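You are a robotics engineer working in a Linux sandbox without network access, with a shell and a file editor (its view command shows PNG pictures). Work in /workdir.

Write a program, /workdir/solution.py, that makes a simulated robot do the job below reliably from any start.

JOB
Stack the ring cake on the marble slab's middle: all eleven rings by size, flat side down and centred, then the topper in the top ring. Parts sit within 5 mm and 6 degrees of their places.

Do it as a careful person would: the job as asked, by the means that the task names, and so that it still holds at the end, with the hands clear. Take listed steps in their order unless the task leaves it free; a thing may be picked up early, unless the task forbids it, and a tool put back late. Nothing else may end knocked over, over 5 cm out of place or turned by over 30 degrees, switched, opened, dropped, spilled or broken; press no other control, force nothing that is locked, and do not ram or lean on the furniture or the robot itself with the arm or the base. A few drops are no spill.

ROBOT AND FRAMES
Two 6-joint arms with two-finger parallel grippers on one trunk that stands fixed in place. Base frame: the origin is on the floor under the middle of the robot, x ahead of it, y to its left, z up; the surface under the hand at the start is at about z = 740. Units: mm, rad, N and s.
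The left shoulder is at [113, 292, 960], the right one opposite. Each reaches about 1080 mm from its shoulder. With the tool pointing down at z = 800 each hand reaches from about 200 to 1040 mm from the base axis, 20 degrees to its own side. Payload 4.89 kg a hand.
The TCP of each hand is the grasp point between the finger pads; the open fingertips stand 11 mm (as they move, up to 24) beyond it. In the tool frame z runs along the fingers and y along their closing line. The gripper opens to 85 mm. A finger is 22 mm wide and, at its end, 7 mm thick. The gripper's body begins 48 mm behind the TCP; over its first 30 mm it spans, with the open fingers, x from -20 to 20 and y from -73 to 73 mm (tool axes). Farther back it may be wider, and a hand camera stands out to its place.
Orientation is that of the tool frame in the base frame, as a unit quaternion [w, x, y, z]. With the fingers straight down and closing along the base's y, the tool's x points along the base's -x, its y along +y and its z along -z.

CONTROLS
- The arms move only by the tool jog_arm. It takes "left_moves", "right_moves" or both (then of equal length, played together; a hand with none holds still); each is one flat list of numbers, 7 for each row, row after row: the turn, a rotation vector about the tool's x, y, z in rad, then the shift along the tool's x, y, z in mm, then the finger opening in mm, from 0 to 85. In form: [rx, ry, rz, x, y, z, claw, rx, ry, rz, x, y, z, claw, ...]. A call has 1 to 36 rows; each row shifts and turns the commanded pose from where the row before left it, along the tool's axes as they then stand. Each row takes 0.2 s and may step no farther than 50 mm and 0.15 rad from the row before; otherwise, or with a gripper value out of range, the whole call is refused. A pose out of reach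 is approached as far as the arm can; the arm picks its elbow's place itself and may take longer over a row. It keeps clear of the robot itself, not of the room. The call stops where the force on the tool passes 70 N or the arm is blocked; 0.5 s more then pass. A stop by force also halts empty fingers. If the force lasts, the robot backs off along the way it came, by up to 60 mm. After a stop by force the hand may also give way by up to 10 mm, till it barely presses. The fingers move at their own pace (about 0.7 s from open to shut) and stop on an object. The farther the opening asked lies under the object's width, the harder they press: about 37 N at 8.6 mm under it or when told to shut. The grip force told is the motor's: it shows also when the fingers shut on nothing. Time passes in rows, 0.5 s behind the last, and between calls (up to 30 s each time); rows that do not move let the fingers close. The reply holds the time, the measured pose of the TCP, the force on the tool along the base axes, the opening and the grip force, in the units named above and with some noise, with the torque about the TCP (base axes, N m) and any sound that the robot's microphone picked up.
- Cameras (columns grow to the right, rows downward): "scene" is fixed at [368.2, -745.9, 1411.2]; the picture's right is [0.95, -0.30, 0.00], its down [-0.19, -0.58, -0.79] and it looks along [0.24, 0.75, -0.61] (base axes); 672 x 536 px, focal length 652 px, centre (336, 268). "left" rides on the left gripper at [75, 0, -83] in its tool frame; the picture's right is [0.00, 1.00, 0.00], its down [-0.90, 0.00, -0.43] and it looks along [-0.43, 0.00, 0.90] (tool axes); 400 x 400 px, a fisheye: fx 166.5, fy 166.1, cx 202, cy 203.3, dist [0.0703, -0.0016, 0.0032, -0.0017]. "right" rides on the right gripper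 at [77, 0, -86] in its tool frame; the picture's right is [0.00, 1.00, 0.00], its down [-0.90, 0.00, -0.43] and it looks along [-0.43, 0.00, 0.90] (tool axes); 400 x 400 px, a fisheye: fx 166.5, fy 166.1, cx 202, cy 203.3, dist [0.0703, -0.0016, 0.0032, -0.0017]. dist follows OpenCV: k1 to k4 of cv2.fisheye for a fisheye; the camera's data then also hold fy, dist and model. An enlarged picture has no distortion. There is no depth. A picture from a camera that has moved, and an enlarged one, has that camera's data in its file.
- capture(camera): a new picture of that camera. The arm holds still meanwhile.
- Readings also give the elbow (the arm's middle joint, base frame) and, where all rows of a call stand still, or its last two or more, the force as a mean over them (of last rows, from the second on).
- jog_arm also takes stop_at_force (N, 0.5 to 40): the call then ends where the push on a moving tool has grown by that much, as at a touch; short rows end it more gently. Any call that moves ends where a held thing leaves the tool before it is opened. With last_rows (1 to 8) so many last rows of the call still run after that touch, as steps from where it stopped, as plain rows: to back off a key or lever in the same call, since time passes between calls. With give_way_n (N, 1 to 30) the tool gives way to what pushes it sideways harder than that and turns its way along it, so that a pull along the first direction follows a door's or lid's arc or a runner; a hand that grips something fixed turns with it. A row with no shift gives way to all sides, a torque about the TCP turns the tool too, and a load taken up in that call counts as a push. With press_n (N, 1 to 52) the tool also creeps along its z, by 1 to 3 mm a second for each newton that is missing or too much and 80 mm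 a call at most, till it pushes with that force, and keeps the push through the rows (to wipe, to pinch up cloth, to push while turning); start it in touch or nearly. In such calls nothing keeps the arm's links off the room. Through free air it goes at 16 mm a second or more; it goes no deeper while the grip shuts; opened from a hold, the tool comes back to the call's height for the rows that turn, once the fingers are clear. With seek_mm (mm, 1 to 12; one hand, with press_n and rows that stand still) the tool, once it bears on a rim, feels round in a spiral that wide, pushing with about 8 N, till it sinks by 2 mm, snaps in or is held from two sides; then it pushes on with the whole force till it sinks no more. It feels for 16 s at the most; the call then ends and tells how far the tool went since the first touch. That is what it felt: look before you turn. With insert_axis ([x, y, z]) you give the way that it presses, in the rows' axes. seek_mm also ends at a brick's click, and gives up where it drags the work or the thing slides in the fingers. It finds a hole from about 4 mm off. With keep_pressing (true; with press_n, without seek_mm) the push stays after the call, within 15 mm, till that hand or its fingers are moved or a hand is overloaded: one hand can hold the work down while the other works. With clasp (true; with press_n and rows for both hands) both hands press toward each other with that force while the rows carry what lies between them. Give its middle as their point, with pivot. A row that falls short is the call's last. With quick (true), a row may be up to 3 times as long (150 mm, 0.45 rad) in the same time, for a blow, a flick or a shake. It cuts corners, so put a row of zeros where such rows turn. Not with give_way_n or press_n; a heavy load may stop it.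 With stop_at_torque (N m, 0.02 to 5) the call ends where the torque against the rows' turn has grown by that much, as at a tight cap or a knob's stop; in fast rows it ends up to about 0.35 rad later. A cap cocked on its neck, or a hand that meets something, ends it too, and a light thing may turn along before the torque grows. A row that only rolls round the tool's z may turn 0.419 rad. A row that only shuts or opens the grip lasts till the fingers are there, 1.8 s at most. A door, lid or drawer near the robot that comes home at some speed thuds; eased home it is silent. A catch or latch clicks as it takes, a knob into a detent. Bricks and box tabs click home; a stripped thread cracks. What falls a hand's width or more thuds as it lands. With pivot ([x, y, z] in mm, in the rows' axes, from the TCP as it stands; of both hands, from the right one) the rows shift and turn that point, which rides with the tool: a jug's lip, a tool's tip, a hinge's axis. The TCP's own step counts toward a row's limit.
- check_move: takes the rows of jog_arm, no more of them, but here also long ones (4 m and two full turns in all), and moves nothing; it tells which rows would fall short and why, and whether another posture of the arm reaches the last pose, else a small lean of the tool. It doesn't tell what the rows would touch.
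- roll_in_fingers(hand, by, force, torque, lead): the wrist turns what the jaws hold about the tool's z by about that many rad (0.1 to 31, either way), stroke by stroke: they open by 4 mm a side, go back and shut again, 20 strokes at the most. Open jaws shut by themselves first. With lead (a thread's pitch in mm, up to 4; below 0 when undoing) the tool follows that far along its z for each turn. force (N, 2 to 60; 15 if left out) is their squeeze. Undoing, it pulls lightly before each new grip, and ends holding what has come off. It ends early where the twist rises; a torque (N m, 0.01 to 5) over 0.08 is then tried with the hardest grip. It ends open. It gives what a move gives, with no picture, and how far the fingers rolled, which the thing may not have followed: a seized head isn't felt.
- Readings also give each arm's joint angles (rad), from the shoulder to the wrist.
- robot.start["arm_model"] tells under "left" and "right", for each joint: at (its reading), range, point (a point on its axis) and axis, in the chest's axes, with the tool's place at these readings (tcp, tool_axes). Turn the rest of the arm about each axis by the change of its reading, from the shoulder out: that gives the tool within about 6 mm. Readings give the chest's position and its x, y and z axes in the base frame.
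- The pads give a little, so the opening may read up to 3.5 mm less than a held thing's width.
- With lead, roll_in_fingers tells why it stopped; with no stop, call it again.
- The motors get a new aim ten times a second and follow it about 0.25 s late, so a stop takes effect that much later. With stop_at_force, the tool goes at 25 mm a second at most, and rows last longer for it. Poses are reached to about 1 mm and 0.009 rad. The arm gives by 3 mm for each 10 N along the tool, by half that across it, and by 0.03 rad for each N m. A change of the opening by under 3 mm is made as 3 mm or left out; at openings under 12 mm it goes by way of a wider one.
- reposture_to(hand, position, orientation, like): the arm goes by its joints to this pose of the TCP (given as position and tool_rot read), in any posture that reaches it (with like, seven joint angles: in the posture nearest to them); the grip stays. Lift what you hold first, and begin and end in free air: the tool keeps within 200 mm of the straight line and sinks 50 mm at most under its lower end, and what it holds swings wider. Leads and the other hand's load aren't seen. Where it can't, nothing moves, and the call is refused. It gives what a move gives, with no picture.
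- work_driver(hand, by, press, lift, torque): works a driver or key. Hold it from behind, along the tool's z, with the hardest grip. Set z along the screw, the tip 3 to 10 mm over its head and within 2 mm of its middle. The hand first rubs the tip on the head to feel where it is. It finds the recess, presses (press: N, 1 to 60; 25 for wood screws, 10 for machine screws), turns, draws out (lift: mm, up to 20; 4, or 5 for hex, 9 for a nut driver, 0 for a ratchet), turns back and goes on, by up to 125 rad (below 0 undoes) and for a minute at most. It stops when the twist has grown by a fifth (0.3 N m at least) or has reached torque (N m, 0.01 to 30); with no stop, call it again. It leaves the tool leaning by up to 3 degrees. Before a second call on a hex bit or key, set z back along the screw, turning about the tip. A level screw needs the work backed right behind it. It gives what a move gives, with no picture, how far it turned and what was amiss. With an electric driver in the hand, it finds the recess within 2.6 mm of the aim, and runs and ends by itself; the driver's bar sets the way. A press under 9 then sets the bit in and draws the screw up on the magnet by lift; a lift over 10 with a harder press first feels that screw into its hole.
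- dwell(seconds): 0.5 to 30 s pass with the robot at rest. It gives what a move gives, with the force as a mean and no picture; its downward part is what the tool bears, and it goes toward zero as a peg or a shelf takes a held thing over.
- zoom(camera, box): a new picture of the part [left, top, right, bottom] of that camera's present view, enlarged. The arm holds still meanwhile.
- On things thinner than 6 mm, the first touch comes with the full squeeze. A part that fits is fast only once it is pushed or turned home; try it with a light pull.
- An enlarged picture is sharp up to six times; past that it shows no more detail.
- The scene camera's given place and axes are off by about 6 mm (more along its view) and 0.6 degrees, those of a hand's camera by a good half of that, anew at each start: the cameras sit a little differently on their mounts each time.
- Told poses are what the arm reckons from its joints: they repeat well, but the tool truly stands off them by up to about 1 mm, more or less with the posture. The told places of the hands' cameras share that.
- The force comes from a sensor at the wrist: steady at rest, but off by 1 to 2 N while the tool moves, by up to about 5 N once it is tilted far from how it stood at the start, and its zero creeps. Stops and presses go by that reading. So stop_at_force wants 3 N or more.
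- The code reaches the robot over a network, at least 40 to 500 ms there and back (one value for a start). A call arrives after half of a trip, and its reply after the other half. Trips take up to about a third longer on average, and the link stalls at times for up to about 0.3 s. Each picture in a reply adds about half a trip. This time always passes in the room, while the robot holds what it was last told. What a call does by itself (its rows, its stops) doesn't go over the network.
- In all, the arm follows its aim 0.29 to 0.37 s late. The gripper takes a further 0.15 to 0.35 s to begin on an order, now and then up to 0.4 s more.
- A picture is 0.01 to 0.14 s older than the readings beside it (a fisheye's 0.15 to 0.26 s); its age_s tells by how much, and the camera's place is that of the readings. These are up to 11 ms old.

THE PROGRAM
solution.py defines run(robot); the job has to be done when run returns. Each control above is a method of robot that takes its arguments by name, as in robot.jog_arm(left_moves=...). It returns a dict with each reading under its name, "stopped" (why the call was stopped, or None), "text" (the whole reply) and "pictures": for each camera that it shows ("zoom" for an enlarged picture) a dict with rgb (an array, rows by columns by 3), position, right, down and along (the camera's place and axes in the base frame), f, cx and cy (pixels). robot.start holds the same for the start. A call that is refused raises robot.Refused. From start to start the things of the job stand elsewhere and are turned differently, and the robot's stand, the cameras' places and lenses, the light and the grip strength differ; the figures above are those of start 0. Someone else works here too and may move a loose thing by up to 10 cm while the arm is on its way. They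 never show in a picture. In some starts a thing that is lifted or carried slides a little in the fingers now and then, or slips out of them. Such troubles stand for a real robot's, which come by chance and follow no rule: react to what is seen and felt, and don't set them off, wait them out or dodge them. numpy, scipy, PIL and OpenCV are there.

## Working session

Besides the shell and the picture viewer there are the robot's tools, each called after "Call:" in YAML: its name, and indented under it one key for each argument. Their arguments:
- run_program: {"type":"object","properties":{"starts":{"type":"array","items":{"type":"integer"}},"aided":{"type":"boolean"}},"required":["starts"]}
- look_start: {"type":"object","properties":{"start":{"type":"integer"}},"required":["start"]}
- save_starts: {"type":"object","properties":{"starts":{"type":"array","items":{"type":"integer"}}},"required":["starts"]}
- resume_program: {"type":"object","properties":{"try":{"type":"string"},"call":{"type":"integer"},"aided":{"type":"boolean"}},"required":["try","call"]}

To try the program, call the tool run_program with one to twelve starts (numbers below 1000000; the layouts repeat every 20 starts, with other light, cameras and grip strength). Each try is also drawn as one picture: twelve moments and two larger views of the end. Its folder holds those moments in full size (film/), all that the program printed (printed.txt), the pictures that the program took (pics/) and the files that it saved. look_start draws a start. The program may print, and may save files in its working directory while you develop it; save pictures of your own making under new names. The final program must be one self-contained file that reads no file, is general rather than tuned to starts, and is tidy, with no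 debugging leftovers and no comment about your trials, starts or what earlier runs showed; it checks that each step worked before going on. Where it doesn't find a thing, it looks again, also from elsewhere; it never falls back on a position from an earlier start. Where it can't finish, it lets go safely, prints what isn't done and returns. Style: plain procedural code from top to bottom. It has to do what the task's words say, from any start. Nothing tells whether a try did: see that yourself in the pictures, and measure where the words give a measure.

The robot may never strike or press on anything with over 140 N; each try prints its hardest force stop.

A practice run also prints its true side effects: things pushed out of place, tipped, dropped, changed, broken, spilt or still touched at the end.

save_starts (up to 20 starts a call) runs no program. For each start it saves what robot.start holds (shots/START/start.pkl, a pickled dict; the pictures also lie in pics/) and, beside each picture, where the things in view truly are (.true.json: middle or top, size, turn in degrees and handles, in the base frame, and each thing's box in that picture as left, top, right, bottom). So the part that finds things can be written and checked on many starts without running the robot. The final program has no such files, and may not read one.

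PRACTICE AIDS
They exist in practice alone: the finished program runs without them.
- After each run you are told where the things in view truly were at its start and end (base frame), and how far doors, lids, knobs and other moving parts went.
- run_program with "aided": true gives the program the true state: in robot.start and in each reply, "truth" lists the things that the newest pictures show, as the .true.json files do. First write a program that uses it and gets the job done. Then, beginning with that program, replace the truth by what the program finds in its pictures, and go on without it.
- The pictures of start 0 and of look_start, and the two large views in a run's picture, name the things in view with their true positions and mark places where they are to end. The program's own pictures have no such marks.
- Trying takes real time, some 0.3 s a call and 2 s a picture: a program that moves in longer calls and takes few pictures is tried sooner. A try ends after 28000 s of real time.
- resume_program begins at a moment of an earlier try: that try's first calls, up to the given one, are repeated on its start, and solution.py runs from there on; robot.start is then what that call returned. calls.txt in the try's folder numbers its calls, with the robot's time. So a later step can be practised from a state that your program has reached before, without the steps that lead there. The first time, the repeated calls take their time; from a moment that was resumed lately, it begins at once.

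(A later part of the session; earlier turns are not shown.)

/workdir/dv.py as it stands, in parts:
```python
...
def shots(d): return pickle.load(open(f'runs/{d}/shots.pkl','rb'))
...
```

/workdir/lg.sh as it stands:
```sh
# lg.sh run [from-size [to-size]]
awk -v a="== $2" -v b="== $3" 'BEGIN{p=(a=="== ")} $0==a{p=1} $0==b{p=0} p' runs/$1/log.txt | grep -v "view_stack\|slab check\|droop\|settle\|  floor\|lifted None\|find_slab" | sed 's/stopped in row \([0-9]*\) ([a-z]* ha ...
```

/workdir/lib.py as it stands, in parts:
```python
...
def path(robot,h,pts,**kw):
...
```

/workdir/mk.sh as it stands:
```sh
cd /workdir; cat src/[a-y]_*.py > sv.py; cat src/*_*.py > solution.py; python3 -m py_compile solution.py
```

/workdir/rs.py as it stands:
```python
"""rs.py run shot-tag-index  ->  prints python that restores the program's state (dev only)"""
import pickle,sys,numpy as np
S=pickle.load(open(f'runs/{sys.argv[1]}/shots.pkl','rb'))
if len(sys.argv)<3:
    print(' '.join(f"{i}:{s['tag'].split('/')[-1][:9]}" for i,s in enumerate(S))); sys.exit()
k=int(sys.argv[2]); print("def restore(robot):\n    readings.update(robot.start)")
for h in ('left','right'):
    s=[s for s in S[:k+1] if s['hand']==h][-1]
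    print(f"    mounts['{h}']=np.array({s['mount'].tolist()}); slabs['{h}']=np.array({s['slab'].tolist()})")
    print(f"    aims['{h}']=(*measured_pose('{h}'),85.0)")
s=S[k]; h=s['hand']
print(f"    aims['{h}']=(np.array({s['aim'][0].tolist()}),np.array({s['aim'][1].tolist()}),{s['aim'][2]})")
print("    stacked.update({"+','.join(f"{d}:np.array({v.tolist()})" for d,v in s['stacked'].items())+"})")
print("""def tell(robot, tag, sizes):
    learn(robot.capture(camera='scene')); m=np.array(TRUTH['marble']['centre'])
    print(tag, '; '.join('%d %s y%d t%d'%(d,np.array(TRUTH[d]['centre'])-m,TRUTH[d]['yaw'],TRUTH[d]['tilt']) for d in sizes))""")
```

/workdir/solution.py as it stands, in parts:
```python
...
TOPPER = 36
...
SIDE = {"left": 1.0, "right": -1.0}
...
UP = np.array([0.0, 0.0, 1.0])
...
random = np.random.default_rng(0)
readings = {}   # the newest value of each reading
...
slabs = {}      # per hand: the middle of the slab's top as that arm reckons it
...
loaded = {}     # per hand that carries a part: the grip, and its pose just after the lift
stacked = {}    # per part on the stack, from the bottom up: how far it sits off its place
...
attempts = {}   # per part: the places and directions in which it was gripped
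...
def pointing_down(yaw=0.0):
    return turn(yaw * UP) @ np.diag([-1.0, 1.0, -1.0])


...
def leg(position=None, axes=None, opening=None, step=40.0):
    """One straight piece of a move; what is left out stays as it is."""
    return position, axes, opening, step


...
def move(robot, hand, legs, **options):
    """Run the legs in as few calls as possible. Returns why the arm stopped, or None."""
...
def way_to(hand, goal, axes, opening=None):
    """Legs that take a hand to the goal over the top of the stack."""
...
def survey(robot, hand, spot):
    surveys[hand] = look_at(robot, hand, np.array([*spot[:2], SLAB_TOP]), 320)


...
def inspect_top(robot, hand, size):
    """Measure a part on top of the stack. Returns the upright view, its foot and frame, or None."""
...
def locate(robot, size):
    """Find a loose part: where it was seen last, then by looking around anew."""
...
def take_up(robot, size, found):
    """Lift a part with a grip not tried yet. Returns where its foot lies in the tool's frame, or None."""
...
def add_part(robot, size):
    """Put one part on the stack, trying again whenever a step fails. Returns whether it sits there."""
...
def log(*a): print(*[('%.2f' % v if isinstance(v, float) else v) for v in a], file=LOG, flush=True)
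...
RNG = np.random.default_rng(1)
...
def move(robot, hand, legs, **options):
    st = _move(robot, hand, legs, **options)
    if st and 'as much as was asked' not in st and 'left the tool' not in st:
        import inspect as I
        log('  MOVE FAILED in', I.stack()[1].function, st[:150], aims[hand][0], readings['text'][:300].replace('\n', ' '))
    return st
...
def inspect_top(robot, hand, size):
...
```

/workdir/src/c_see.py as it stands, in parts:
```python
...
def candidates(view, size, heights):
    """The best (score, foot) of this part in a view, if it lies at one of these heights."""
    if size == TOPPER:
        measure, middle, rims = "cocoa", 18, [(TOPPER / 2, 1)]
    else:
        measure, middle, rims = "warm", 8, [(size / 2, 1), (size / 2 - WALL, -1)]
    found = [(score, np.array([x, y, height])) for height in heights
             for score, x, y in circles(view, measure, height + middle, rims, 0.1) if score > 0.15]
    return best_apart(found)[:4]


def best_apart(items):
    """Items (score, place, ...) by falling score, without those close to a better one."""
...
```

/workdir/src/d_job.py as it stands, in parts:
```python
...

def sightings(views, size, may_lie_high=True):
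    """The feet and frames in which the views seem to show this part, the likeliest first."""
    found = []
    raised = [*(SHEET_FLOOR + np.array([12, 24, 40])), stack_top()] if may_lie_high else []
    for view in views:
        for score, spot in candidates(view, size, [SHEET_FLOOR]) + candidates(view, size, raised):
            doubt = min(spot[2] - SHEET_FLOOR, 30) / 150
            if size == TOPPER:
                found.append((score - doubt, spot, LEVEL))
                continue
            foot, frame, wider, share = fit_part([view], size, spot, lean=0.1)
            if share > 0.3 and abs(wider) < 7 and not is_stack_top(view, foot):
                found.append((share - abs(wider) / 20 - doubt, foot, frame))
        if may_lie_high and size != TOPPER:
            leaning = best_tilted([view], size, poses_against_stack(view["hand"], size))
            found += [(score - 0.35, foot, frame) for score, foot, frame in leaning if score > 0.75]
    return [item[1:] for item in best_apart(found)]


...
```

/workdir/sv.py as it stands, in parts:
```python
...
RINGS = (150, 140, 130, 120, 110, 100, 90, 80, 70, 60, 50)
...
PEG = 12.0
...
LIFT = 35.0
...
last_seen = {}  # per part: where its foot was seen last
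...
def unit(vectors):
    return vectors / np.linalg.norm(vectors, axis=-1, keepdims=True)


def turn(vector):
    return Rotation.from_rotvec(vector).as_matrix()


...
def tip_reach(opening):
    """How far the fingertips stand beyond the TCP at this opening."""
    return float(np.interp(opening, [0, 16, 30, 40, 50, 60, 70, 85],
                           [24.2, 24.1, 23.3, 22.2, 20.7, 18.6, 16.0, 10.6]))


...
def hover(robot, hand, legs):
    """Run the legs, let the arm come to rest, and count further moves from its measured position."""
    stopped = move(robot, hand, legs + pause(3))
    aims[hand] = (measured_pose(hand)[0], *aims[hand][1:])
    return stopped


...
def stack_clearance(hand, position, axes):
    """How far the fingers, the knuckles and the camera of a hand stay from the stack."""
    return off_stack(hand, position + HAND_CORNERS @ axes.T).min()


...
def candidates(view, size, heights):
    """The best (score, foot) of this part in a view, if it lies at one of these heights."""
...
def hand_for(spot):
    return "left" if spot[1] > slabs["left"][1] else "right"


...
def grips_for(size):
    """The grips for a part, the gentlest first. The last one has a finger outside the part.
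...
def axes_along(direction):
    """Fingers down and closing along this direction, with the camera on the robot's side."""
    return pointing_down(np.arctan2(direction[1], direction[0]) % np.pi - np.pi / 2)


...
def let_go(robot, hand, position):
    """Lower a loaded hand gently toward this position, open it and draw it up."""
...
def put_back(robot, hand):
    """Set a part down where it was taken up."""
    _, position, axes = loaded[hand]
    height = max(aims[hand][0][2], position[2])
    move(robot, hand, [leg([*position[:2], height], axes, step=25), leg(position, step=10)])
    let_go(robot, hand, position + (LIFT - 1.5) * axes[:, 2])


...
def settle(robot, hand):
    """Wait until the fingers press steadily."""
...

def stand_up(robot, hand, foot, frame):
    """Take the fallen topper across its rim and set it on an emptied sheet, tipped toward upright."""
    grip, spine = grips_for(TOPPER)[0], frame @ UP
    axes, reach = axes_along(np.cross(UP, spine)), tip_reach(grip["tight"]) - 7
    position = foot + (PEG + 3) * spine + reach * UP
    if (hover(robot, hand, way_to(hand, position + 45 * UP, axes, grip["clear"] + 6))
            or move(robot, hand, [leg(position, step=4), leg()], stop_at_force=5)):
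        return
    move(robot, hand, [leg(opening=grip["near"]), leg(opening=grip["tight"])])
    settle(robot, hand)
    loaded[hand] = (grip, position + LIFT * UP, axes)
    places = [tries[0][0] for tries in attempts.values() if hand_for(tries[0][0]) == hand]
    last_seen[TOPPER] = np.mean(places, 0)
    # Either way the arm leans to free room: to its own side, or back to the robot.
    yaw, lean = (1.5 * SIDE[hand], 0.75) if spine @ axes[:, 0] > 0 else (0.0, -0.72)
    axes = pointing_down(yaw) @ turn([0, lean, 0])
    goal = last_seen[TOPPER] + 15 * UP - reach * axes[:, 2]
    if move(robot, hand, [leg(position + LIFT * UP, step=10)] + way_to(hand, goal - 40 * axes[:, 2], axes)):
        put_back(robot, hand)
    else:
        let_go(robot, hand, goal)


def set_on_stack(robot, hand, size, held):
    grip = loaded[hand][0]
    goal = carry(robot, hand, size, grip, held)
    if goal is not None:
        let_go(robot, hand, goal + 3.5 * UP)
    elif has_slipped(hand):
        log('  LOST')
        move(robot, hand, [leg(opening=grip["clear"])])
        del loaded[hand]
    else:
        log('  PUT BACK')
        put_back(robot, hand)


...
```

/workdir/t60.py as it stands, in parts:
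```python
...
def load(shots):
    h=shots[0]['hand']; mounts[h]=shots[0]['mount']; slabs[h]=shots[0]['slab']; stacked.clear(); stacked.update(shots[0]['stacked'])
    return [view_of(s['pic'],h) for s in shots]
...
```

```bash
cd /workdir && cat > exp_top.py <<'E'

def build_cake(robot):
    global RNG
    restore(robot); RNG = np.random.default_rng(SEED)
    for n in range(ROUNDS):
        log('== round', n)
        if n == 0:
            hand = 'right'; found = locate(robot, TOPPER); home = found[1]
        else:
            del stacked[TOPPER]; found = inspect_top(robot, 'right', TOPPER)
        attempts[TOPPER] = []
        take_up(robot, TOPPER, found); del loaded[hand]
        top = np.array([*slabs[hand][:2], 985.]); u = (home - top) * (1, 1, 0); d = np.linalg.norm(u); u /= d
        if RNG.random() < 0.4: p, v = np.array([*home[:2], RNG.uniform(790, 950)]), 8 * UP
        else: p, v = top + u * RNG.uniform(110, d), -u * 20
        move(robot, hand, way_to(hand, p, pointing_down()))
        move(robot, hand, [leg(p + v * k, opening=None if k < 1 else 50) for k in range(0, 5)] + [leg(p + 4 * v + 40 * UP)]); robot.dwell(seconds=3)
        tell(robot, 'dropped from %s' % (p - top), [TOPPER]); t0 = readings['clock']
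        ok = add_part(robot, TOPPER)
        tell(robot, '   %s after %d s' % (ok, readings['clock'] - t0), [TOPPER, 50])
        if not ok: break
E
cat > mktop.sh <<'E'
# mktop.sh run shot seed rounds
sh mk.sh; (python3 rs.py $1 $2; python3 - $1 <<'P'
import pickle,sys,numpy as np
S=pickle.load(open(f'runs/{sys.argv[1]}/shots.pkl','rb')); m=S[-1]['slab']
print(f"attempts.update({{150:[(np.array([{m[0]+70},{m[1]+290},744.]),np.array([1.,0,0]))],140:[(np.array([{m[0]+70},{m[1]-290},744.]),np.array([1.,0,0]))]}})")
P
echo "SEED,ROUNDS=$3,$4"; cat exp_top.py; cat <<'P'
_restore = restore
def restore(robot):
    _restore(robot)
    for h in SIDE: survey(robot, h, slabs[h][:2] + (40, SIDE[h] * 290))
P
) >> solution.py; python3 -m py_compile solution.py
E
sh mktop.sh 092_start222 132 1 5; grep -n "try" runs/092_start222/*.txt | head -3; ls runs/092_start222 | head -20
```

```text
calls.txt
film
film.png
log.txt
pics
printed.txt
shots.pkl
solution.py
```

Call:
resume_program:
  try: "092_start222"
  call: 367
  aided: true

```text
start 222: the program crashed; ended at 768 s after 40 calls; force stops 0; side effects: none; picture: runs/103_start222/film.png
truly, at the start (base frame, mm): marble cake slab middle [599.0, -29.0, 749.0], turned -95.0 degrees; cake ring middle [742.0, 319.0, 752.0], turned 90.0 degrees; cake ring middle [748.0, -371.0, 752.0], turned 130.0 degrees; cake ring middle [619.0, 188.0, 752.0], turned 170.0 degrees; cake ring middle [618.0, -231.0, 752.0], turned -150.0 degrees; cake ring middle [764.0, -221.0, 752.0], turned -110.0 degrees; cake ring middle [767.0, 169.0, 752.0], turned -70.0 degrees; cake ring middle [613.0, -405.0, 752.0], turned -30.0 degrees; cake ring middle [597.0, 366.0, 752.0], turned -110.0 degrees; cake ring middle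 [742.0, 319.0, 752.0], turned 50.0 degrees; cake ring middle [748.0, -371.0, 752.0], turned 90.0 degrees; cake ring middle [619.0, 188.0, 752.0], turned 130.0 degrees; chocolate topper middle [563.0, -321.0, 765.0], turned 90.0 degrees; grey baking sheet middle [684.0, 258.0, 744.0], turned -90.0 degrees; black baking sheet middle [688.0, -305.0, 744.0], turned -90.0 degrees
truly, at the end (base frame, mm): marble cake slab middle [599.0, -29.0, 749.0], turned -95.0 degrees; cake ring middle [599.0, -30.0, 766.0], turned 91.0 degrees; cake ring middle [597.0, -29.0, 782.0], turned 130.0 degrees; cake ring middle [599.0, -28.0, 798.0], turned 171.0 degrees; cake ring middle [599.0, -29.0, 814.0], turned -150.0 degrees; cake ring middle [598.0, -28.0, 830.0], turned -110.0 degrees; cake ring middle [600.0, -29.0, 846.0], turned -70.0 degrees; cake ring middle [599.0, -28.0, 862.0], turned -30.0 degrees; cake ring middle [600.0, -28.0, 878.0], turned -110.0 degrees; cake ring middle [600.0, -28.0, 894.0], turned 50.0 degrees; cake ring middle [598.0, -29.0, 910.0], turned 93.0 degrees; cake ring middle [600.0, -27.0, 926.0], turned 131.0 degrees; chocolate topper middle [732.0, -368.0, 761.0], turned -84.0 degrees; black baking sheet middle [688.0, -305.0, 744.0], turned -90.0 degrees; grey baking sheet middle [684.0, 258.0, 744.0], turned -90.0 degrees; green prep bowl middle [816.0, -767.0, 766.0], turned 90.0 degrees
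dropped from [ -35.  -283.8    0. ] 36 [ 133. -339.   12.] y-84 t102
Traceback (most recent call last):
  File "solution.py", line 1187, in run
    _run2(robot)
    ~~~~~^^^^^^^
  File "solution.py", line 1150, in run
    try: _run(Spy(robot))
         ~~~~^^^^^^^^^^^^
  File "solution.py", line 1092, in run
    problem = build_cake(robot)
  File "solution.py", line 1240, in build_cake
    ok = add_part(robot, TOPPER)
  File "solution.py", line 1042, in add_part
    offset = (foot - place_of(hand, size)) * (1, 1, 0)
                     ~~~~~~~~^^^^^^^^^^^^
  File "solution.py", line 609, in place_of
    return place + stacked[RINGS[-1]] - PEG * UP if size == TOPPER else place
                   ~~~~~~~^^^^^^^^^^^
KeyError: 50
```

```bash
cd /workdir && sed -i 's/^    _restore(robot)$/    _restore(robot); stacked.setdefault(50, np.array([0.5, 1.0, 0]))/' mktop.sh && sh mktop.sh 092_start222 132 1 5 && tail -5 solution.py
```

```text
        if not ok: break
_restore = restore
def restore(robot):
    _restore(robot); stacked.setdefault(50, np.array([0.5, 1.0, 0]))
    for h in SIDE: survey(robot, h, slabs[h][:2] + (40, SIDE[h] * 290))
```

Call:
resume_program:
  try: "092_start222"
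  call: 367
  aided: true

```text
start 222: the program ran to its end; ended at 1212 s after 250 calls; force stops 2, the hardest at 108 N; side effects: cake topper on the floor; picture: runs/104_start222/film.png
truly, at the start (base frame, mm): marble cake slab middle [599.0, -29.0, 749.0], turned -95.0 degrees; cake ring middle [742.0, 319.0, 752.0], turned 90.0 degrees; cake ring middle [748.0, -371.0, 752.0], turned 130.0 degrees; cake ring middle [619.0, 188.0, 752.0], turned 170.0 degrees; cake ring middle [618.0, -231.0, 752.0], turned -150.0 degrees; cake ring middle [764.0, -221.0, 752.0], turned -110.0 degrees; cake ring middle [767.0, 169.0, 752.0], turned -70.0 degrees; cake ring middle [613.0, -405.0, 752.0], turned -30.0 degrees; cake ring middle [597.0, 366.0, 752.0], turned -110.0 degrees; cake ring middle [742.0, 319.0, 752.0], turned 50.0 degrees; cake ring middle [748.0, -371.0, 752.0], turned 90.0 degrees; cake ring middle [619.0, 188.0, 752.0], turned 130.0 degrees; chocolate topper middle [563.0, -321.0, 765.0], turned 90.0 degrees; grey baking sheet middle [684.0, 258.0, 744.0], turned -90.0 degrees; black baking sheet middle [688.0, -305.0, 744.0], turned -90.0 degrees
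truly, at the end (base frame, mm): marble cake slab middle [599.0, -29.0, 749.0], turned -95.0 degrees; cake ring middle [599.0, -30.0, 766.0], turned 91.0 degrees; cake ring middle [597.0, -29.0, 782.0], turned 130.0 degrees; cake ring middle [599.0, -28.0, 798.0], turned 171.0 degrees; cake ring middle [599.0, -29.0, 814.0], turned -150.0 degrees; cake ring middle [598.0, -28.0, 830.0], turned -110.0 degrees; cake ring middle [600.0, -29.0, 846.0], turned -70.0 degrees; cake ring middle [599.0, -28.0, 862.0], turned -30.0 degrees; cake ring middle [600.0, -28.0, 878.0], turned -110.0 degrees; cake ring middle [600.0, -28.0, 894.0], turned 50.0 degrees; cake ring middle [599.0, -29.0, 910.0], turned 93.0 degrees; cake ring middle [599.0, -27.0, 926.0], turned 131.0 degrees; grey baking sheet middle [684.0, 258.0, 744.0], turned -90.0 degrees; black baking sheet middle [688.0, -305.0, 744.0], turned -90.0 degrees; yellow prep bowl middle [596.0, -763.0, 764.0], turned 90.0 degrees
dropped from [ -35.2 -283.8    0. ] 36 [ -23. -402.   16.] y92 t0
   True after 64 s 36 [  0.   1. 194.] y93 t0; 50 [  0.   1. 177.] y131 t0
dropped from [ -20.6 -166.5    0. ] 36 [-267. -917. -731.] y-20 t138
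   False after 379 s 36 [ -87. -618. -731.] y-20 t138; 50 [  0.   2. 177.] y131 t0
The cake is stacked.
Not stacked: the topper
```

```bash
cd /workdir && sh lg.sh 104_start222 | cut -c1-150; grep FAILED runs/104_start222/log.txt | cut -c1-260
```

```text
== round 0
 inspect rest 0.96 0.50 err [-0.8 -0.5 1.7] tt 0
 inspect 36 right [ 561.6 -321.1 742.2] tilt 0.0 wider -0.4 share 0.81 err [-1.4 -0.1 -1.3] tt 0
 last around dir 90 ph 0 [1.2 0.5 0. ] wider 0.5 share 0.85 err [-0.2 0.4]
 held true [-1.4 0.1 11.9] tilt 0 
 is_held [-0.3 -0.1 -0.6] share 0.68
 inspect rest 0.97 0.27 err [-0.8 0.4 1.3] tt 0
 inspect 36 right [ 574.7 -430.4 742.3] tilt 0.0 wider -0.4 share 0.86 err [-1.3 0.6 -1.2] tt 0
 last around dir 30 ph 6 [-0.1 0.1 0. ] wider 0.0 share 0.65 err [-1.4 0.7]
 held true [-0.7 -0. 12.9] tilt 0 
 is_held [-1.3 -0.2 -1.1] share 0.87
 over None w35.2 F2.8 true [-1.6 -0.5 13.5] tilt 0 off [0. 0.] z [952.0, 995.0] tilt 0
 down None [0. 0. 0.] [0.2, -0.4, 0.7] w35.2 F1.7
 seat [-0.3 -0.8 1.7] tilt 0.0 wider 0.2 share 0.87 off [0. 1.] z [922.0, 965.0] tilt 0
 sound 60:-1,-1/114 50:0,1/115
== round 1
 seat [-0.2 -0.7 2.3] tilt 0.0 wider 0.6 share 0.89 off [0. 1.] z [922.0, 965.0] tilt 0
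 last around dir 115 ph -0 [1.1 0.3 0. ] wider 0.3 share 0.92 err [0.1 0.4]
 held true [-0.8 -0.5 11.9] tilt 0 
 is_held [-0.5 0.5 -0.6] share 0.68
 inspect rest 0.35 138.72 err [240.5 886.7 798.7] tt 138
 inspect: nothing at [381.4 65.7 744. ]
 inspect: nothing at [ 360.4 -396.3 744. ]
 inspect: nothing at [351.7 287.8 744. ]
 inspect: nothing at [372.7 367.3 744. ]
 inspect rest 0.19 102.11 err [-13.3 48.6 741.5] tt 138
 inspect rest 0.30 101.76 err [ 29.6 -115.5 739.5] tt 138
 inspect rest 0.21 101.84 err [ 301.7 1048.6 742.5] tt 138
 inspect: nothing at [390.7 98.9 744. ]
 MOVE FAILED in hover the pose was not reached [286. 200.6 892. ] clock: 965.6 left_position: [286.0, 200.6, 892.0] left_tool
 inspect rest 0.16 101.57 err [-287.6 793.9 739.6] tt 138
 MOVE FAILED in hover the pose was not reached [ 258. -373.1 1003.2] clock: 987.7 left_position: [449.9, 371.0, 1004.3] left_
 inspect rest 0.14 102.14 err [-285.1 256.6 740.1] tt 138
 inspect rest 0.20 101.70 err [ 37. 482.4 739.3] tt 138
 MOVE FAILED in hover the pose was not reached [ 254.1 356.2 1003.8] clock: 1033.0 left_position: [254.1, 356.2, 1003.8] left
 inspect rest 0.13 101.85 err [-288.4 1016.3 758.4] tt 138
 inspect rest 0.26 102.92 err [406.8 461.3 741.5] tt 138
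 MOVE FAILED in hover the pose was not reached [ 919.9 -253.6 1003.5] clock: 1068.2 left_position: [449.7, 372.7, 1003.1] lef
 inspect rest 0.28 101.58 err [410.5 460.2 744.8] tt 138
 inspect rest 0.25 102.10 err [ 36.4 481.4 738.5] tt 138
 inspect rest 0.20 101.99 err [ 34. 1045.2 738.6] tt 138
 inspect rest 0.24 52.67 err [ 72.3 594.3 744.1] tt 138
 inspect rest 0.44 101.86 err [ 69.3 -113. 755.2] tt 138
 MOVE FAILED in hover stopped in row 13 (left hand): the force on the tool passed its limit at 108 N (the readings are from a
 inspect rest 0.21 102.05 err [ 31.3 1041.9 738.7] tt 138
 MOVE FAILED in hover stopped in row 11 (left hand): the force on the tool passed its limit at 84 N (the readings are from af
 inspect rest 0.21 101.75 err [ 31.9 1044.5 743. ] tt 138
clock 1211.50 pictures 102
  MOVE FAILED in hover the pose was not reached [286.  200.6 892. ] clock: 965.6 left_position: [286.0, 200.6, 892.0] left_tool_rot: [0.074, 0.0, 0.969, -0.237] left_ft_force: [0.5, -0.8, 1.3] left_moment: [0.18, 0.1, -0.05] left_gripper_width: 85.2 left_finge
  MOVE FAILED in hover the pose was not reached [ 258.  -373.1 1003.2] clock: 987.7 left_position: [449.9, 371.0, 1004.3] left_tool_rot: [0.0, 0.004, 1.0, 0.0] left_ft_force: [-0.4, 0.2, -0.1] left_moment: [-0.01, -0.05, -0.02] left_gripper_width: 85.2 left_fi
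  MOVE FAILED in hover the pose was not reached [ 254.1  356.2 1003.8] clock: 1033.0 left_position: [254.1, 356.2, 1003.8] left_tool_rot: [0.183, 0.002, 0.982, 0.054] left_ft_force: [1.6, -0.8, -0.6] left_moment: [0.14, 0.15, 0.06] left_gripper_width: 85.2 lef
  MOVE FAILED in hover the pose was not reached [ 919.9 -253.6 1003.5] clock: 1068.2 left_position: [449.7, 372.7, 1003.1] left_tool_rot: [-0.001, 0.0, 1.0, 0.001] left_ft_force: [0.0, 0.3, -0.4] left_moment: [-0.01, 0.02, -0.01] left_gripper_width: 85.2 left_
  MOVE FAILED in hover stopped in row 13 (left hand): the force on the tool passed its limit at 108 N (the readings are from after the stop); the commanded pose is now the m [572.3 497.5 949.8] clock: 1179.8 left_position: [572.3, 497.5, 949.8] left_tool_rot: 
  MOVE FAILED in hover stopped in row 11 (left hand): the force on the tool passed its limit at 84 N (the readings are from after the stop); the commanded pose is now the me [597.3 551.3 985.5] clock: 1195.9 left_position: [597.3, 551.3, 985.5] left_tool_rot: 
```

View /workdir/runs/104_start222/film.png

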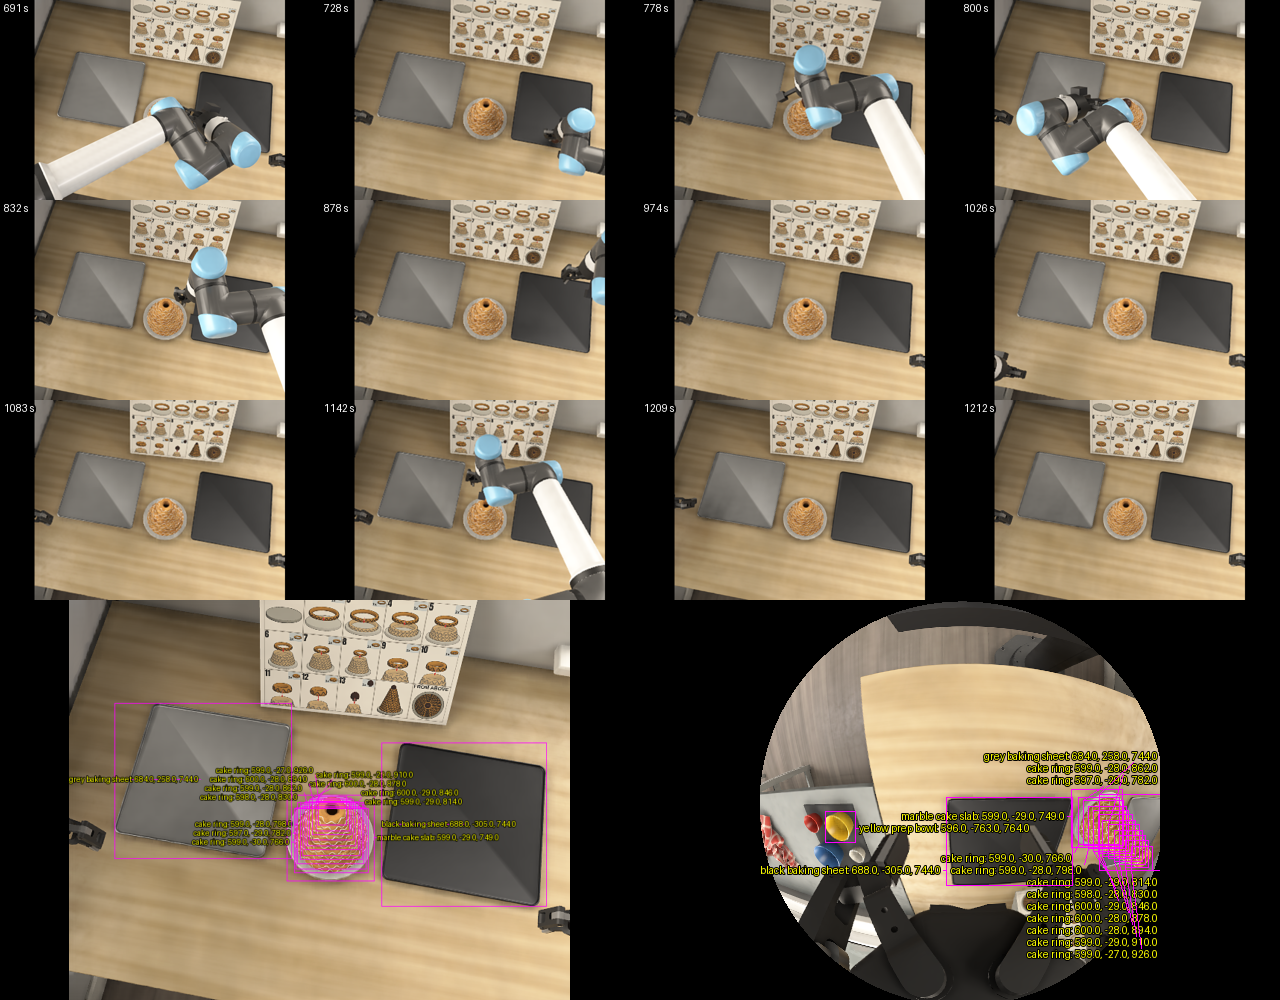

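```bash
cd /workdir && sh mk.sh && cat > t63.py <<'E'
from t60 import *
import sv
sv.log=lambda *a:None
np.set_printoptions(precision=2,suppress=True,linewidth=200)
res={}
for r in sorted(glob.glob('runs/091_*')+glob.glob('runs/104_*')+glob.glob('runs/092_*')+glob.glob('runs/087_*')):
    S=pickle.load(open(r+'/shots.pkl','rb'))
    for i,s in enumerate(S):
        kind='wide' if s['tag'].endswith('survey') else 'close' if (s['tag'].endswith('inspect') and len(s['stacked'])==11 or '091' in r and s['tag'].endswith('build_cake') and 'look_at' in s['tag']) else None
        if not kind or s['slab'] is None: continue
        V=load([s]); c=candidates(V[0],TOPPER,[744.])
        t=s['truth'].get(TOPPER)
        for k,(sc,p) in enumerate(c):
            true=(np.linalg.norm(p[:2]-t['centre'][:2])<15 and t['centre'][2]>700) if t else (k==0 and s['hand']=='right')
            res.setdefault((kind,bool(true)),[]).append(round(sc,2))
for k,v in res.items(): print(k,len(v),sorted(v)[:14] if k[1] else sorted(v)[-14:])
E
python3 t63.py
python3 - <<'E'
import pickle,numpy as np
S=pickle.load(open('/workdir/runs/104_start222/shots.pkl','rb'))
for s in S[-14:]: print(s['tag'],s['hand'],np.round(s['pose'][0]))
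E
```

```text
('wide', True) 31 [0.49, 0.5, 0.65, 0.65, 0.65, 0.66, 0.66, 0.66, 0.67, 0.68, 0.68, 0.68, 0.68, 0.7]
('wide', False) 245 [0.49, 0.49, 0.49, 0.49, 0.49, 0.49, 0.49, 0.51, 0.51, 0.52, 0.54, 0.61, 0.66, 0.71]
('close', True) 33 [0.47, 0.56, 0.56, 0.57, 0.57, 0.57, 0.58, 0.58, 0.6, 0.69, 0.7, 0.7, 0.7, 0.71]
('close', False) 207 [0.3, 0.3, 0.3, 0.31, 0.31, 0.32, 0.32, 0.33, 0.33, 0.33, 0.35, 0.37, 0.39, 0.45]
look_at/look_aslant right [532. -12. 998.]
look_at/inspect right [ 579. -584.  877.]
look_at/inspect right [ 557. -651.  875.]
look_at/look_aslant right [ 643. -701.  870.]
look_at/look_aslant right [ 591. -784.  894.]
look_at/survey left [816. 303. 992.]
look_at/inspect left [572. 498. 950.]
look_at/inspect left [618. 403. 876.]
look_at/look_aslant left [602. 336. 871.]
look_at/look_aslant left [550. 421. 894.]
look_at/inspect left [597. 551. 986.]
look_at/inspect left [621. 404. 877.]
look_at/look_aslant left [603. 338. 871.]
look_at/look_aslant left [550. 422. 893.]
```

```bash
cd /workdir && python3 - <<'E'
p='src/d_job.py'; s=open(p).read()
s=s.replace('''def sightings(views''','''def in_work_area(spot):
    """Whether a hand can work at this spot without meeting the robot or the room."""
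    ahead, aside, _ = spot - next(iter(slabs.values()))
    return spot[0] > 330 and ahead < 330 and abs(aside) < 470


def sightings(views''')
s=s.replace("return [item[1:] for item in best_apart(found)]","return [(foot, frame) for _, foot, frame in best_apart(found) if in_work_area(foot)]")
open(p,'w').write(s)
p='src/c_see.py'; s=open(p).read()
s=s.replace('''measure, middle, rims = "cocoa", 18, [(TOPPER / 2, 1)]''','''measure, middle, least, rims = "cocoa", 18, 0.36, [(TOPPER / 2, 1)]''')
s=s.replace('''measure, middle, rims = "warm", 8, [''','''measure, middle, least, rims = "warm", 8, 0.15, [''')
s=s.replace("rims, 0.1) if score > 0.15]","rims, 0.1) if score > least]")
open(p,'w').write(s)
E
sed -i 's/p, v = top + u \* RNG.uniform(110, d), -u \* 20/p, v = home + UP * RNG.uniform(50, 130) - u * RNG.uniform(0, d - 130), -u * 15/; s/RNG.uniform(790, 950)/RNG.uniform(790, 880)/' exp_top.py; sh mktop.sh 092_start222 132 2 6
```

```text
(no output)
```

Call:
resume_program:
  try: "092_start222"
  call: 367
  aided: true

```text
start 222: the program ran to its end; ended at 2413 s after 744 calls; force stops 2, the hardest at 70 N; side effects: cake ring8 broken; cake ring10 broken; cake ring9 broken; cake ring10 is still touched; picture: runs/105_start222/film.png
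truly, at the start (base frame, mm): marble cake slab middle [599.0, -29.0, 749.0], turned -95.0 degrees; cake ring middle [742.0, 319.0, 752.0], turned 90.0 degrees; cake ring middle [748.0, -371.0, 752.0], turned 130.0 degrees; cake ring middle [619.0, 188.0, 752.0], turned 170.0 degrees; cake ring middle [618.0, -231.0, 752.0], turned -150.0 degrees; cake ring middle [764.0, -221.0, 752.0], turned -110.0 degrees; cake ring middle [767.0, 169.0, 752.0], turned -70.0 degrees; cake ring middle [613.0, -405.0, 752.0], turned -30.0 degrees; cake ring middle [597.0, 366.0, 752.0], turned -110.0 degrees; cake ring middle [742.0, 319.0, 752.0], turned 50.0 degrees; cake ring middle [748.0, -371.0, 752.0], turned 90.0 degrees; cake ring middle [619.0, 188.0, 752.0], turned 130.0 degrees; chocolate topper middle [563.0, -321.0, 765.0], turned 90.0 degrees; grey baking sheet middle [684.0, 258.0, 744.0], turned -90.0 degrees; black baking sheet middle [688.0, -305.0, 744.0], turned -90.0 degrees
truly, at the end (base frame, mm): marble cake slab middle [599.0, -29.0, 749.0], turned -95.0 degrees; cake ring middle [599.0, -30.0, 766.0], turned 91.0 degrees; cake ring middle [597.0, -32.0, 782.0], turned 130.0 degrees; cake ring middle [600.0, -29.0, 798.0], turned 171.0 degrees; cake ring middle [600.0, -31.0, 814.0], turned -150.0 degrees; cake ring middle [600.0, -38.0, 830.0], turned -110.0 degrees; cake ring middle [602.0, -39.0, 846.0], turned -71.0 degrees; cake ring middle [601.0, -34.0, 862.0], turned -31.0 degrees; cake ring middle [603.0, -32.0, 878.0], turned -111.0 degrees; cake ring middle [607.0, -27.0, 892.0], turned 49.0 degrees; cake ring middle [608.0, -27.0, 903.0], turned 90.0 degrees; cake ring middle [613.0, -21.0, 912.0], turned 125.0 degrees; chocolate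 topper middle [624.0, 81.0, 758.0], turned -73.0 degrees; grey baking sheet middle [684.0, 258.0, 744.0], turned -90.0 degrees; ring cake leaflet middle [969.0, -27.0, 873.0], turned -89.0 degrees; black baking sheet middle [688.0, -305.0, 744.0], turned -90.0 degrees
dropped from [ -36.2 -292.8 -168.1] 36 [ -36. -292.   16.] y90 t0
   True after 58 s 36 [  1.   2. 194.] y89 t0; 50 [  0.   2. 177.] y131 t0
dropped from [ -36.3 -292.8 -141. ] 36 [ -38. -339.   12.] y-75 t102
   True after 277 s 36 [  1.   2. 194.] y-110 t0; 50 [  1.   2. 177.] y131 t0
dropped from [ -36.4 -293.  -190. ] 36 [ -36. -363.   13.] y142 t138
   True after 196 s 36 [  1.   3. 194.] y-44 t0; 50 [  1.   3. 177.] y131 t0
dropped from [ -33.3 -268.3 -146. ] 36 [ -20. -346.   12.] y27 t102
   True after 423 s 36 [  1.   3. 194.] y-179 t0; 50 [  1.   3. 177.] y131 t0
dropped from [ -23.6 -189.  -157.2] 36 [   2. -138.   12.] y137 t102
   False after 598 s 36 [ 25. 110.   9.] y-73 t138; 50 [ 13.   8. 162.] y125 t1
The cake is stacked.
Not stacked: the topper
```

```bash
cd /workdir && sh lg.sh 105_start222 | grep -v "sound\|is_held\| held\| over\| seat" | cut -c1-130 | sed -n 5,95p
```

```text
 inspect rest 0.97 0.81 err [-1.2 -0.4 0.9] tt 0
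 inspect 36 right [ 561.3 -321.3 741.7] tilt 0.0 wider -0.5 share 0.81 err [-1.7 -0.3 -1.8] tt 0
 last around dir 80 ph -10 [ 0.9 -0. 0. ] wider 0.2 share 0.81 err [-0.7 -0.3]
 down None [0. 0. 0.] [0.4, -0.5, 0.4] w35.2 F2.3
== round 1
 last around dir 90 ph 1 [1.2 0.2 0. ] wider -0.2 share 0.80 err [-0.2 0.1]
 inspect rest 0.28 101.31 err [ 35.9 340.7 41.3] tt 102
 inspect: nothing at [ 386.1 -114.7 744. ]
 inspect rest 0.96 102.30 err [-1.3 -1.2 -0.8] tt 102
 STAND UP
 down None [0. 0. 0.] [0.5, -2.9, 4.0] w35.5 F2.9
 inspect rest 0.96 102.05 err [-2.5 0.5 -0.4] tt 102
 STAND UP
 down None [0. 0. 0.] [0.1, -3.0, 4.1] w35.2 F2.6
 inspect rest 0.96 102.31 err [-2.2 0.6 -0.3] tt 102
 STAND UP
 down None [0. 0. 0.] [0.2, -3.0, 3.3] w35.2 F2.1
 inspect rest 0.97 53.56 err [-0.7 0.1 -0.5] tt 53
 STAND UP
 down None [0. 0. 0.] [0.3, -3.4, 4.2] w35.2 F2.3
 inspect rest 0.99 0.21 err [-1. -0.3 0.8] tt 0
 inspect 36 right [ 667.2 -323.1 742.8] tilt 0.0 wider -0.3 share 0.85 err [-1.8 -0.1 -0.7] tt 0
 last around dir 90 ph -0 [ 1.6 -0.1 0. ] wider 1.0 share 0.76 err [-0.1 -0.2]
 lifted LEFT3 w34.0 F0.0
 inspect rest 0.98 0.20 err [-1.9 0.4 2.4] tt 0
 inspect 36 right [ 667. -323.1 743.1] tilt 0.0 wider -0.2 share 0.85 err [-2. -0.1 -0.4] tt 0
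 last around dir 80 ph -10 [0.5 0.3 0. ] wider 0.2 share 0.81 err [-1.5 0.2]
 down None [0. 0. 0.] [0.5, -0.6, 0.0] w35.2 F1.2
== round 2
 last around dir 115 ph 0 [1.5 0.2 0. ] wider 0.3 share 0.88 err [ 0.2 -0.2]
 inspect rest 0.27 52.97 err [ 35.6 404.1 49.9] tt 138
 inspect: nothing at [736.3 233.6 934. ]
 inspect rest 0.90 138.47 err [-0.9 -0.8 -0.5] tt 138
 STAND UP
 down None [0. 0. 0.] [-0.3, 1.2, 3.8] w35.5 F2.6
 inspect rest 0.96 102.27 err [-1. -0.1 0.2] tt 102
 STAND UP
 down None [0. 0. 0.] [-0.6, 1.2, 2.7] w35.2 F2.8
 inspect rest 0.98 52.98 err [-1.2 0.4 0.2] tt 53
 STAND UP
 down None [0. 0. 0.] [-0.7, 0.2, 2.7] w35.2 F2.1
 inspect rest 0.99 0.40 err [-1.7 -0.4 1.4] tt 0
 inspect 36 right [ 663. -317.1 743.5] tilt 0.0 wider -0.2 share 0.85 err [-2. -0.1 0. ] tt 0
 last around dir 90 ph -2 [-0.5 0.9 0. ] wider -0.1 share 0.78 err [-2.5 0.8]
 down None [0. 0. 0.] [1.1, 0.0, 0.8] w35.2 F2.6
== round 3
 last around dir 100 ph 9 [ 1.7 -0.1 0. ] wider 0.1 share 0.88 err [-0.3 -0.2]
 inspect: nothing at [ 552.8 -157.1 744. ]
 inspect: nothing at [383.1 419.6 744. ]
 inspect: nothing at [ 389.1 -121.9 744. ]
 inspect rest 0.93 101.98 err [-2.4 -0. -0.7] tt 102
 STAND UP
 down None [0. 0. 0.] [1.0, -3.2, 4.2] w35.2 F2.8
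 inspect rest 0.97 53.10 err [-1.2 0. 1.1] tt 53
 STAND UP
 down None [0. 0. 0.] [-0.4, 0.5, 1.1] w34.0 F0.1
 inspect rest 0.98 102.31 err [-0.3 -0.7 -0.3] tt 102
 STAND UP
 down None [0. 0. 0.] [-0.7, -0.5, 3.0] w35.2 F2.9
 inspect rest 0.96 102.46 err [-0.8 -0.5 0.6] tt 102
 STAND UP
 down None [0. 0. 0.] [0.8, 0.0, 0.8] w35.2 F1.4
 inspect rest 0.96 102.50 err [-0.9 -0.4 0.3] tt 102
 STAND UP
 down None [0. 0. 0.] [-1.2, 0.6, 3.0] w35.5 F3.0
 inspect rest 0.96 101.62 err [-0.3 -0.1 0. ] tt 102
 STAND UP
 down None [0. 0. 0.] [-0.9, 0.9, 3.7] w35.5 F2.7
 inspect rest 0.97 101.65 err [-0.9 -0.6 -0.5] tt 102
 STAND UP
 down None [0. 0. 0.] [-1.1, -0.3, 1.4] w35.2 F2.6
 inspect rest 0.97 102.13 err [-1.4 0.1 0.3] tt 102
 STAND UP
 down None [0. 0. 0.] [-0.7, -0.2, 3.5] w35.2 F2.1
 inspect rest 0.99 52.97 err [-1. 0.1 -0.1] tt 53
 STAND UP
 down None [0. 0. 0.] [-0.8, 0.2, 0.6] w35.5 F2.5
 inspect rest 0.98 0.69 err [-1.6 -0.9 3. ] tt 0
 inspect 36 right [ 664.3 -317.6 743.8] tilt 0.0 wider -0.2 share 0.85 err [-1.7 -0.6 0.3] tt 0
 last around dir 90 ph -1 [0.4 1.2 0. ] wider 0.6 share 0.68 err [-1.4 0.6]
 down None [0. 0. 0.] [0.5, -0.3, 0.4] w35.5 F2.8
== round 4
 last around dir 80 ph -11 [ 1.4 -0.2 0. ] wider 0.2 share 0.93 err [ 0.1 -0.1]
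 inspect rest 0.85 101.44 err [-0.7 0.6 1.6] tt 102
 STAND UP
 down None [0. 0. 0.] [1.8, -2.6, -0.5] w35.2 F2.3
 inspect rest 0.91 101.15 err [-1.4 -0.3 0. ] tt 102
 STAND UP
 down None [0. 0. 0.] [-0.2, -0.6, 2.4] w35.5 F2.3
 inspect rest 0.86 101.89 err [ 0.4 -2.2 -1.7] tt 102
 STAND UP
```

```bash
cd /workdir && sh lg.sh 105_start222 | grep -v "sound\|is_held\| held\| over\| seat" | cut -c1-150 | sed -n 96,125p; grep FAILED runs/105_start222/log.txt | cut -c1-230 | head -8; python3 - <<'E'
import pickle,numpy as np
S=pickle.load(open('/workdir/runs/105_start222/shots.pkl','rb'))
last=None
for i,s in enumerate(S):
    t=s['truth']
    if 50 in t and 36 in t:
        k=(tuple(t[50]['centre']),tuple(t[36]['centre']))
        if k!=last and i>len(S)-130: print(i,s['tag'],s['hand'],np.round(s['pose'][0]),k)
        last=k
E
```

```text
 down None [0. 0. 0.] [-0.7, -1.0, 2.8] w35.2 F2.2
 inspect rest 0.82 137.68 err [-0.4 0.2 -1.1] tt 138
 STAND UP
 inspect rest 0.81 138.11 err [-0.4 0.8 -0.7] tt 138
 STAND UP
 inspect rest 0.79 138.03 err [-0.5 0.6 -1. ] tt 138
 STAND UP
 inspect rest 0.79 138.40 err [-0.3 0.8 -0.5] tt 138
 STAND UP
 inspect rest 0.81 138.13 err [-0.6 0.8 -0.5] tt 138
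 STAND UP
 inspect rest 0.81 138.16 err [-0.3 0.1 -0.4] tt 138
 STAND UP
 inspect rest 0.81 138.27 err [ 0.1 0.6 -1. ] tt 138
 STAND UP
 inspect rest 0.80 138.05 err [-0.4 0.8 -0.6] tt 138
 STAND UP
 inspect rest 0.82 138.27 err [-0.5 0.9 -0.7] tt 138
 STAND UP
 inspect rest 0.79 137.64 err [-0.7 1. -0.6] tt 138
 STAND UP
 inspect rest 0.82 137.89 err [-0.5 0.6 -0.9] tt 138
 STAND UP
 inspect rest 0.81 138.09 err [-0.4 0.6 -0.2] tt 138
 STAND UP
 inspect rest 0.80 137.20 err [-0.5 1. -0.3] tt 138
 STAND UP
 inspect rest 0.82 137.99 err [-0.3 0.4 -0.5] tt 138
 STAND UP
 inspect rest 0.81 138.18 err [-0.5 -0.1 -0.9] tt 138
  MOVE FAILED in hover the pose was not reached [624.6  75.2 832.2] clock: 2375.2 left_position: [624.6, 75.2, 832.2] left_tool_rot: [-0.017, -0.663, 0.748, -0.023] left_ft_force: [0.5, 0.8, 20.5] left_mean force: [1.46, -0.12, 20
  MOVE FAILED in hover the pose was not reached [695.7  64.4 894.2] clock: 2380.3 left_position: [695.7, 64.4, 894.2] left_tool_rot: [-0.005, 0.002, 1.0, 0.028] left_ft_force: [-0.3, 1.0, 0.2] left_mean force: [-0.19, 0.67, -0.08]
  MOVE FAILED in hover stopped in row 19 (left hand): the force on the tool passed its limit at 70 N (the readings are from after the stop); the commanded pose is now the me [623.9  75.4 839. ] clock: 2393.6 left_position: [623.9,
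  MOVE FAILED in hover the pose was not reached [623.8  78.3 829.4] clock: 2412.2 left_position: [623.8, 78.3, 829.4] left_tool_rot: [-0.012, -0.627, 0.779, -0.017] left_ft_force: [-0.9, 7.6, 19.6] left_mean force: [-0.77, 2.8, 15
  MOVE FAILED in park stopped in row 1 (left hand): the force on the tool passed its limit at 70 N (the readings are from after the stop); the commanded pose is now the mea [623.5  77.5 827.4] clock: 2413.1 left_position: [623.5, 
101 look_at/inspect right [ 745. -318.  876.] ((600.0, -25.0, 926.0), (669.0, -317.0, 763.0))
104 look_at/inspect right [ 744. -318.  875.] ((600.0, -25.0, 926.0), (663.0, -252.0, 761.0))
108 look_at/inspect right [ 745. -318.  875.] ((600.0, -25.0, 926.0), (685.0, -320.0, 761.0))
111 look_at/inspect right [ 744. -318.  875.] ((600.0, -25.0, 926.0), (684.0, -319.0, 761.0))
114 look_at/inspect right [ 744. -319.  876.] ((600.0, -25.0, 926.0), (688.0, -317.0, 761.0))
118 look_at/inspect right [ 743. -318.  876.] ((600.0, -25.0, 926.0), (686.0, -309.0, 761.0))
122 look_at/inspect right [ 744. -318.  875.] ((600.0, -25.0, 926.0), (687.0, -313.0, 761.0))
126 look_at/inspect right [ 745. -318.  876.] ((600.0, -25.0, 926.0), (670.0, -317.0, 763.0))
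129 look_at/inspect right [ 743. -318.  876.] ((600.0, -25.0, 926.0), (666.0, -317.0, 765.0))
133 held right [ 664. -318.  814.] ((600.0, -25.0, 926.0), (666.0, -318.0, 801.0))
134 over right [598. -27. 987.] ((600.0, -25.0, 926.0), (599.0, -27.0, 974.0))
135 look_at/view_stack right [ 674.  -28. 1087.] ((600.0, -26.0, 926.0), (600.0, -26.0, 943.0))
144 held right [598. -26. 992.] ((600.0, -26.0, 926.0), (600.0, -26.0, 978.0))
145 look_at/inspect left [ 674.  -26. 1052.] ((600.0, -26.0, 926.0), (601.0, -167.0, 761.0))
149 look_at/inspect left [710. 118. 963.] ((600.0, -26.0, 926.0), (708.0, 123.0, 761.0))
153 look_at/inspect left [709. 118. 964.] ((600.0, -26.0, 926.0), (628.0, 123.0, 761.0))
156 look_at/inspect left [710. 118. 964.] ((600.0, -26.0, 926.0), (614.0, 75.0, 758.0))
160 look_at/inspect left [677.  82. 904.] ((600.0, -25.0, 926.0), (614.0, 75.0, 758.0))
163 look_at/inspect left [676.  80. 905.] ((601.0, -24.0, 926.0), (614.0, 75.0, 758.0))
166 look_at/inspect left [677.  81. 904.] ((601.0, -22.0, 926.0), (614.0, 75.0, 758.0))
169 look_at/inspect left [676.  80. 905.] ((602.0, -21.0, 926.0), (614.0, 75.0, 758.0))
172 look_at/inspect left [676.  81. 904.] ((602.0, -19.0, 926.0), (614.0, 75.0, 758.0))
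175 look_at/inspect left [678.  83. 905.] ((603.0, -21.0, 926.0), (614.0, 75.0, 758.0))
178 look_at/inspect left [676.  81. 905.] ((603.0, -22.0, 926.0), (614.0, 75.0, 758.0))
181 look_at/inspect left [676.  81. 905.] ((603.0, -20.0, 926.0), (614.0, 75.0, 758.0))
184 look_at/inspect left [676.  81. 904.] ((603.0, -18.0, 926.0), (614.0, 75.0, 758.0))
187 look_at/inspect left [676.  81. 905.] ((603.0, -15.0, 926.0), (614.0, 75.0, 758.0))
190 look_at/inspect left [676.  79. 903.] ((603.0, -17.0, 926.0), (614.0, 75.0, 758.0))
193 look_at/inspect left [678.  83. 905.] ((604.0, -15.0, 926.0), (614.0, 75.0, 758.0))
196 look_at/inspect left [676.  81. 905.] ((604.0, -16.0, 926.0), (614.0, 75.0, 758.0))
199 look_at/inspect left [675.  81. 905.] ((604.0, -14.0, 926.0), (614.0, 75.0, 758.0))
202 look_at/inspect left [709. 119. 964.] ((604.0, -13.0, 926.0), (570.0, 227.0, 763.0))
206 look_at/inspect left [710. 118. 964.] ((604.0, -13.0, 926.0), (683.0, 209.0, 763.0))
210 look_at/inspect left [710. 119. 964.] ((604.0, -13.0, 926.0), (549.0, 259.0, 761.0))
215 look_at/inspect left [710. 119. 965.] ((604.0, -13.0, 926.0), (624.0, 81.0, 758.0))
219 look_at/inspect left [696.  64. 894.] ((609.0, -15.0, 920.0), (624.0, 81.0, 758.0))
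222 look_at/inspect left [697.  67. 904.] ((610.0, -18.0, 920.0), (624.0, 81.0, 758.0))
```

```bash
cd /workdir && python3 - <<'E'
p='src/d_job.py'; s=open(p).read()
old=s[s.index('def stand_up'):s.index('def set_on_stack')]
new='''def stand_up(robot, hand, foot, frame):
    """Take the fallen topper across its rim and set it on an emptied sheet, tipped toward upright.

    Close to the stack, the hand leans away from it instead and takes the topper as it lies.
    """
    grip, spine = grips_for(TOPPER)[0], frame @ UP
    rim, reach = foot + (PEG + 3) * spine, tip_reach(grip["tight"]) - 7
    for toward, lean in ((spine, 0.3), (rim - slabs[hand], 0.6)):
        hinge = unit(np.cross(UP, toward))
        axes = turn(lean * hinge) @ axes_along(hinge)
        up = -axes[:, 2]
        if stack_clearance(hand, rim + reach * up, axes) > 25:
            break
    else:
        return
    lifted = rim + (reach + LIFT) * up
    if (hover(robot, hand, way_to(hand, lifted, axes, grip["clear"] + 6))
            or move(robot, hand, [leg(rim + reach * up, step=4), leg()], stop_at_force=5)):
        return
    move(robot, hand, [leg(opening=grip["near"]), leg(opening=grip["tight"])])
    settle(robot, hand)
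    loaded[hand] = (grip, lifted, axes)
    feet = [attempts[size][0][0] for size in RINGS if size in attempts]
    last_seen[TOPPER] = np.mean([spot for spot in feet if hand_for(spot) == hand], 0)
    # Either way the arm leans to free room: to its own side, or back to the robot.
    yaw, lean = (1.5 * SIDE[hand], 0.72) if hinge @ axes[:, 1] < 0 else (0.0, -0.72)
    axes = pointing_down(yaw) @ turn([0, lean, 0])
    goal = last_seen[TOPPER] + 15 * UP - reach * axes[:, 2]
    move(robot, hand, [leg(lifted, step=10)])
    if move(robot, hand, way_to(hand, goal - LIFT * axes[:, 2], axes)):
        put_back(robot, hand)
    else:
        let_go(robot, hand, goal)


'''
s=s.replace(old,new); open(p,'w').write(s)
E
sh mk.sh; python3 - <<'E'
import sys; sys.path.insert(0,'/workdir')
from sv import *
for a in (0.3,2,4,5.5):
    d=np.array([np.cos(a),np.sin(a),0]); h=unit(np.cross(UP,d)); A=axes_along(h); print(d@A[:,0]>0, h@A[:,1]<0)
E
sh mktop.sh 092_start222 132 2 7
```

```text
False False
True True
True True
False False
```

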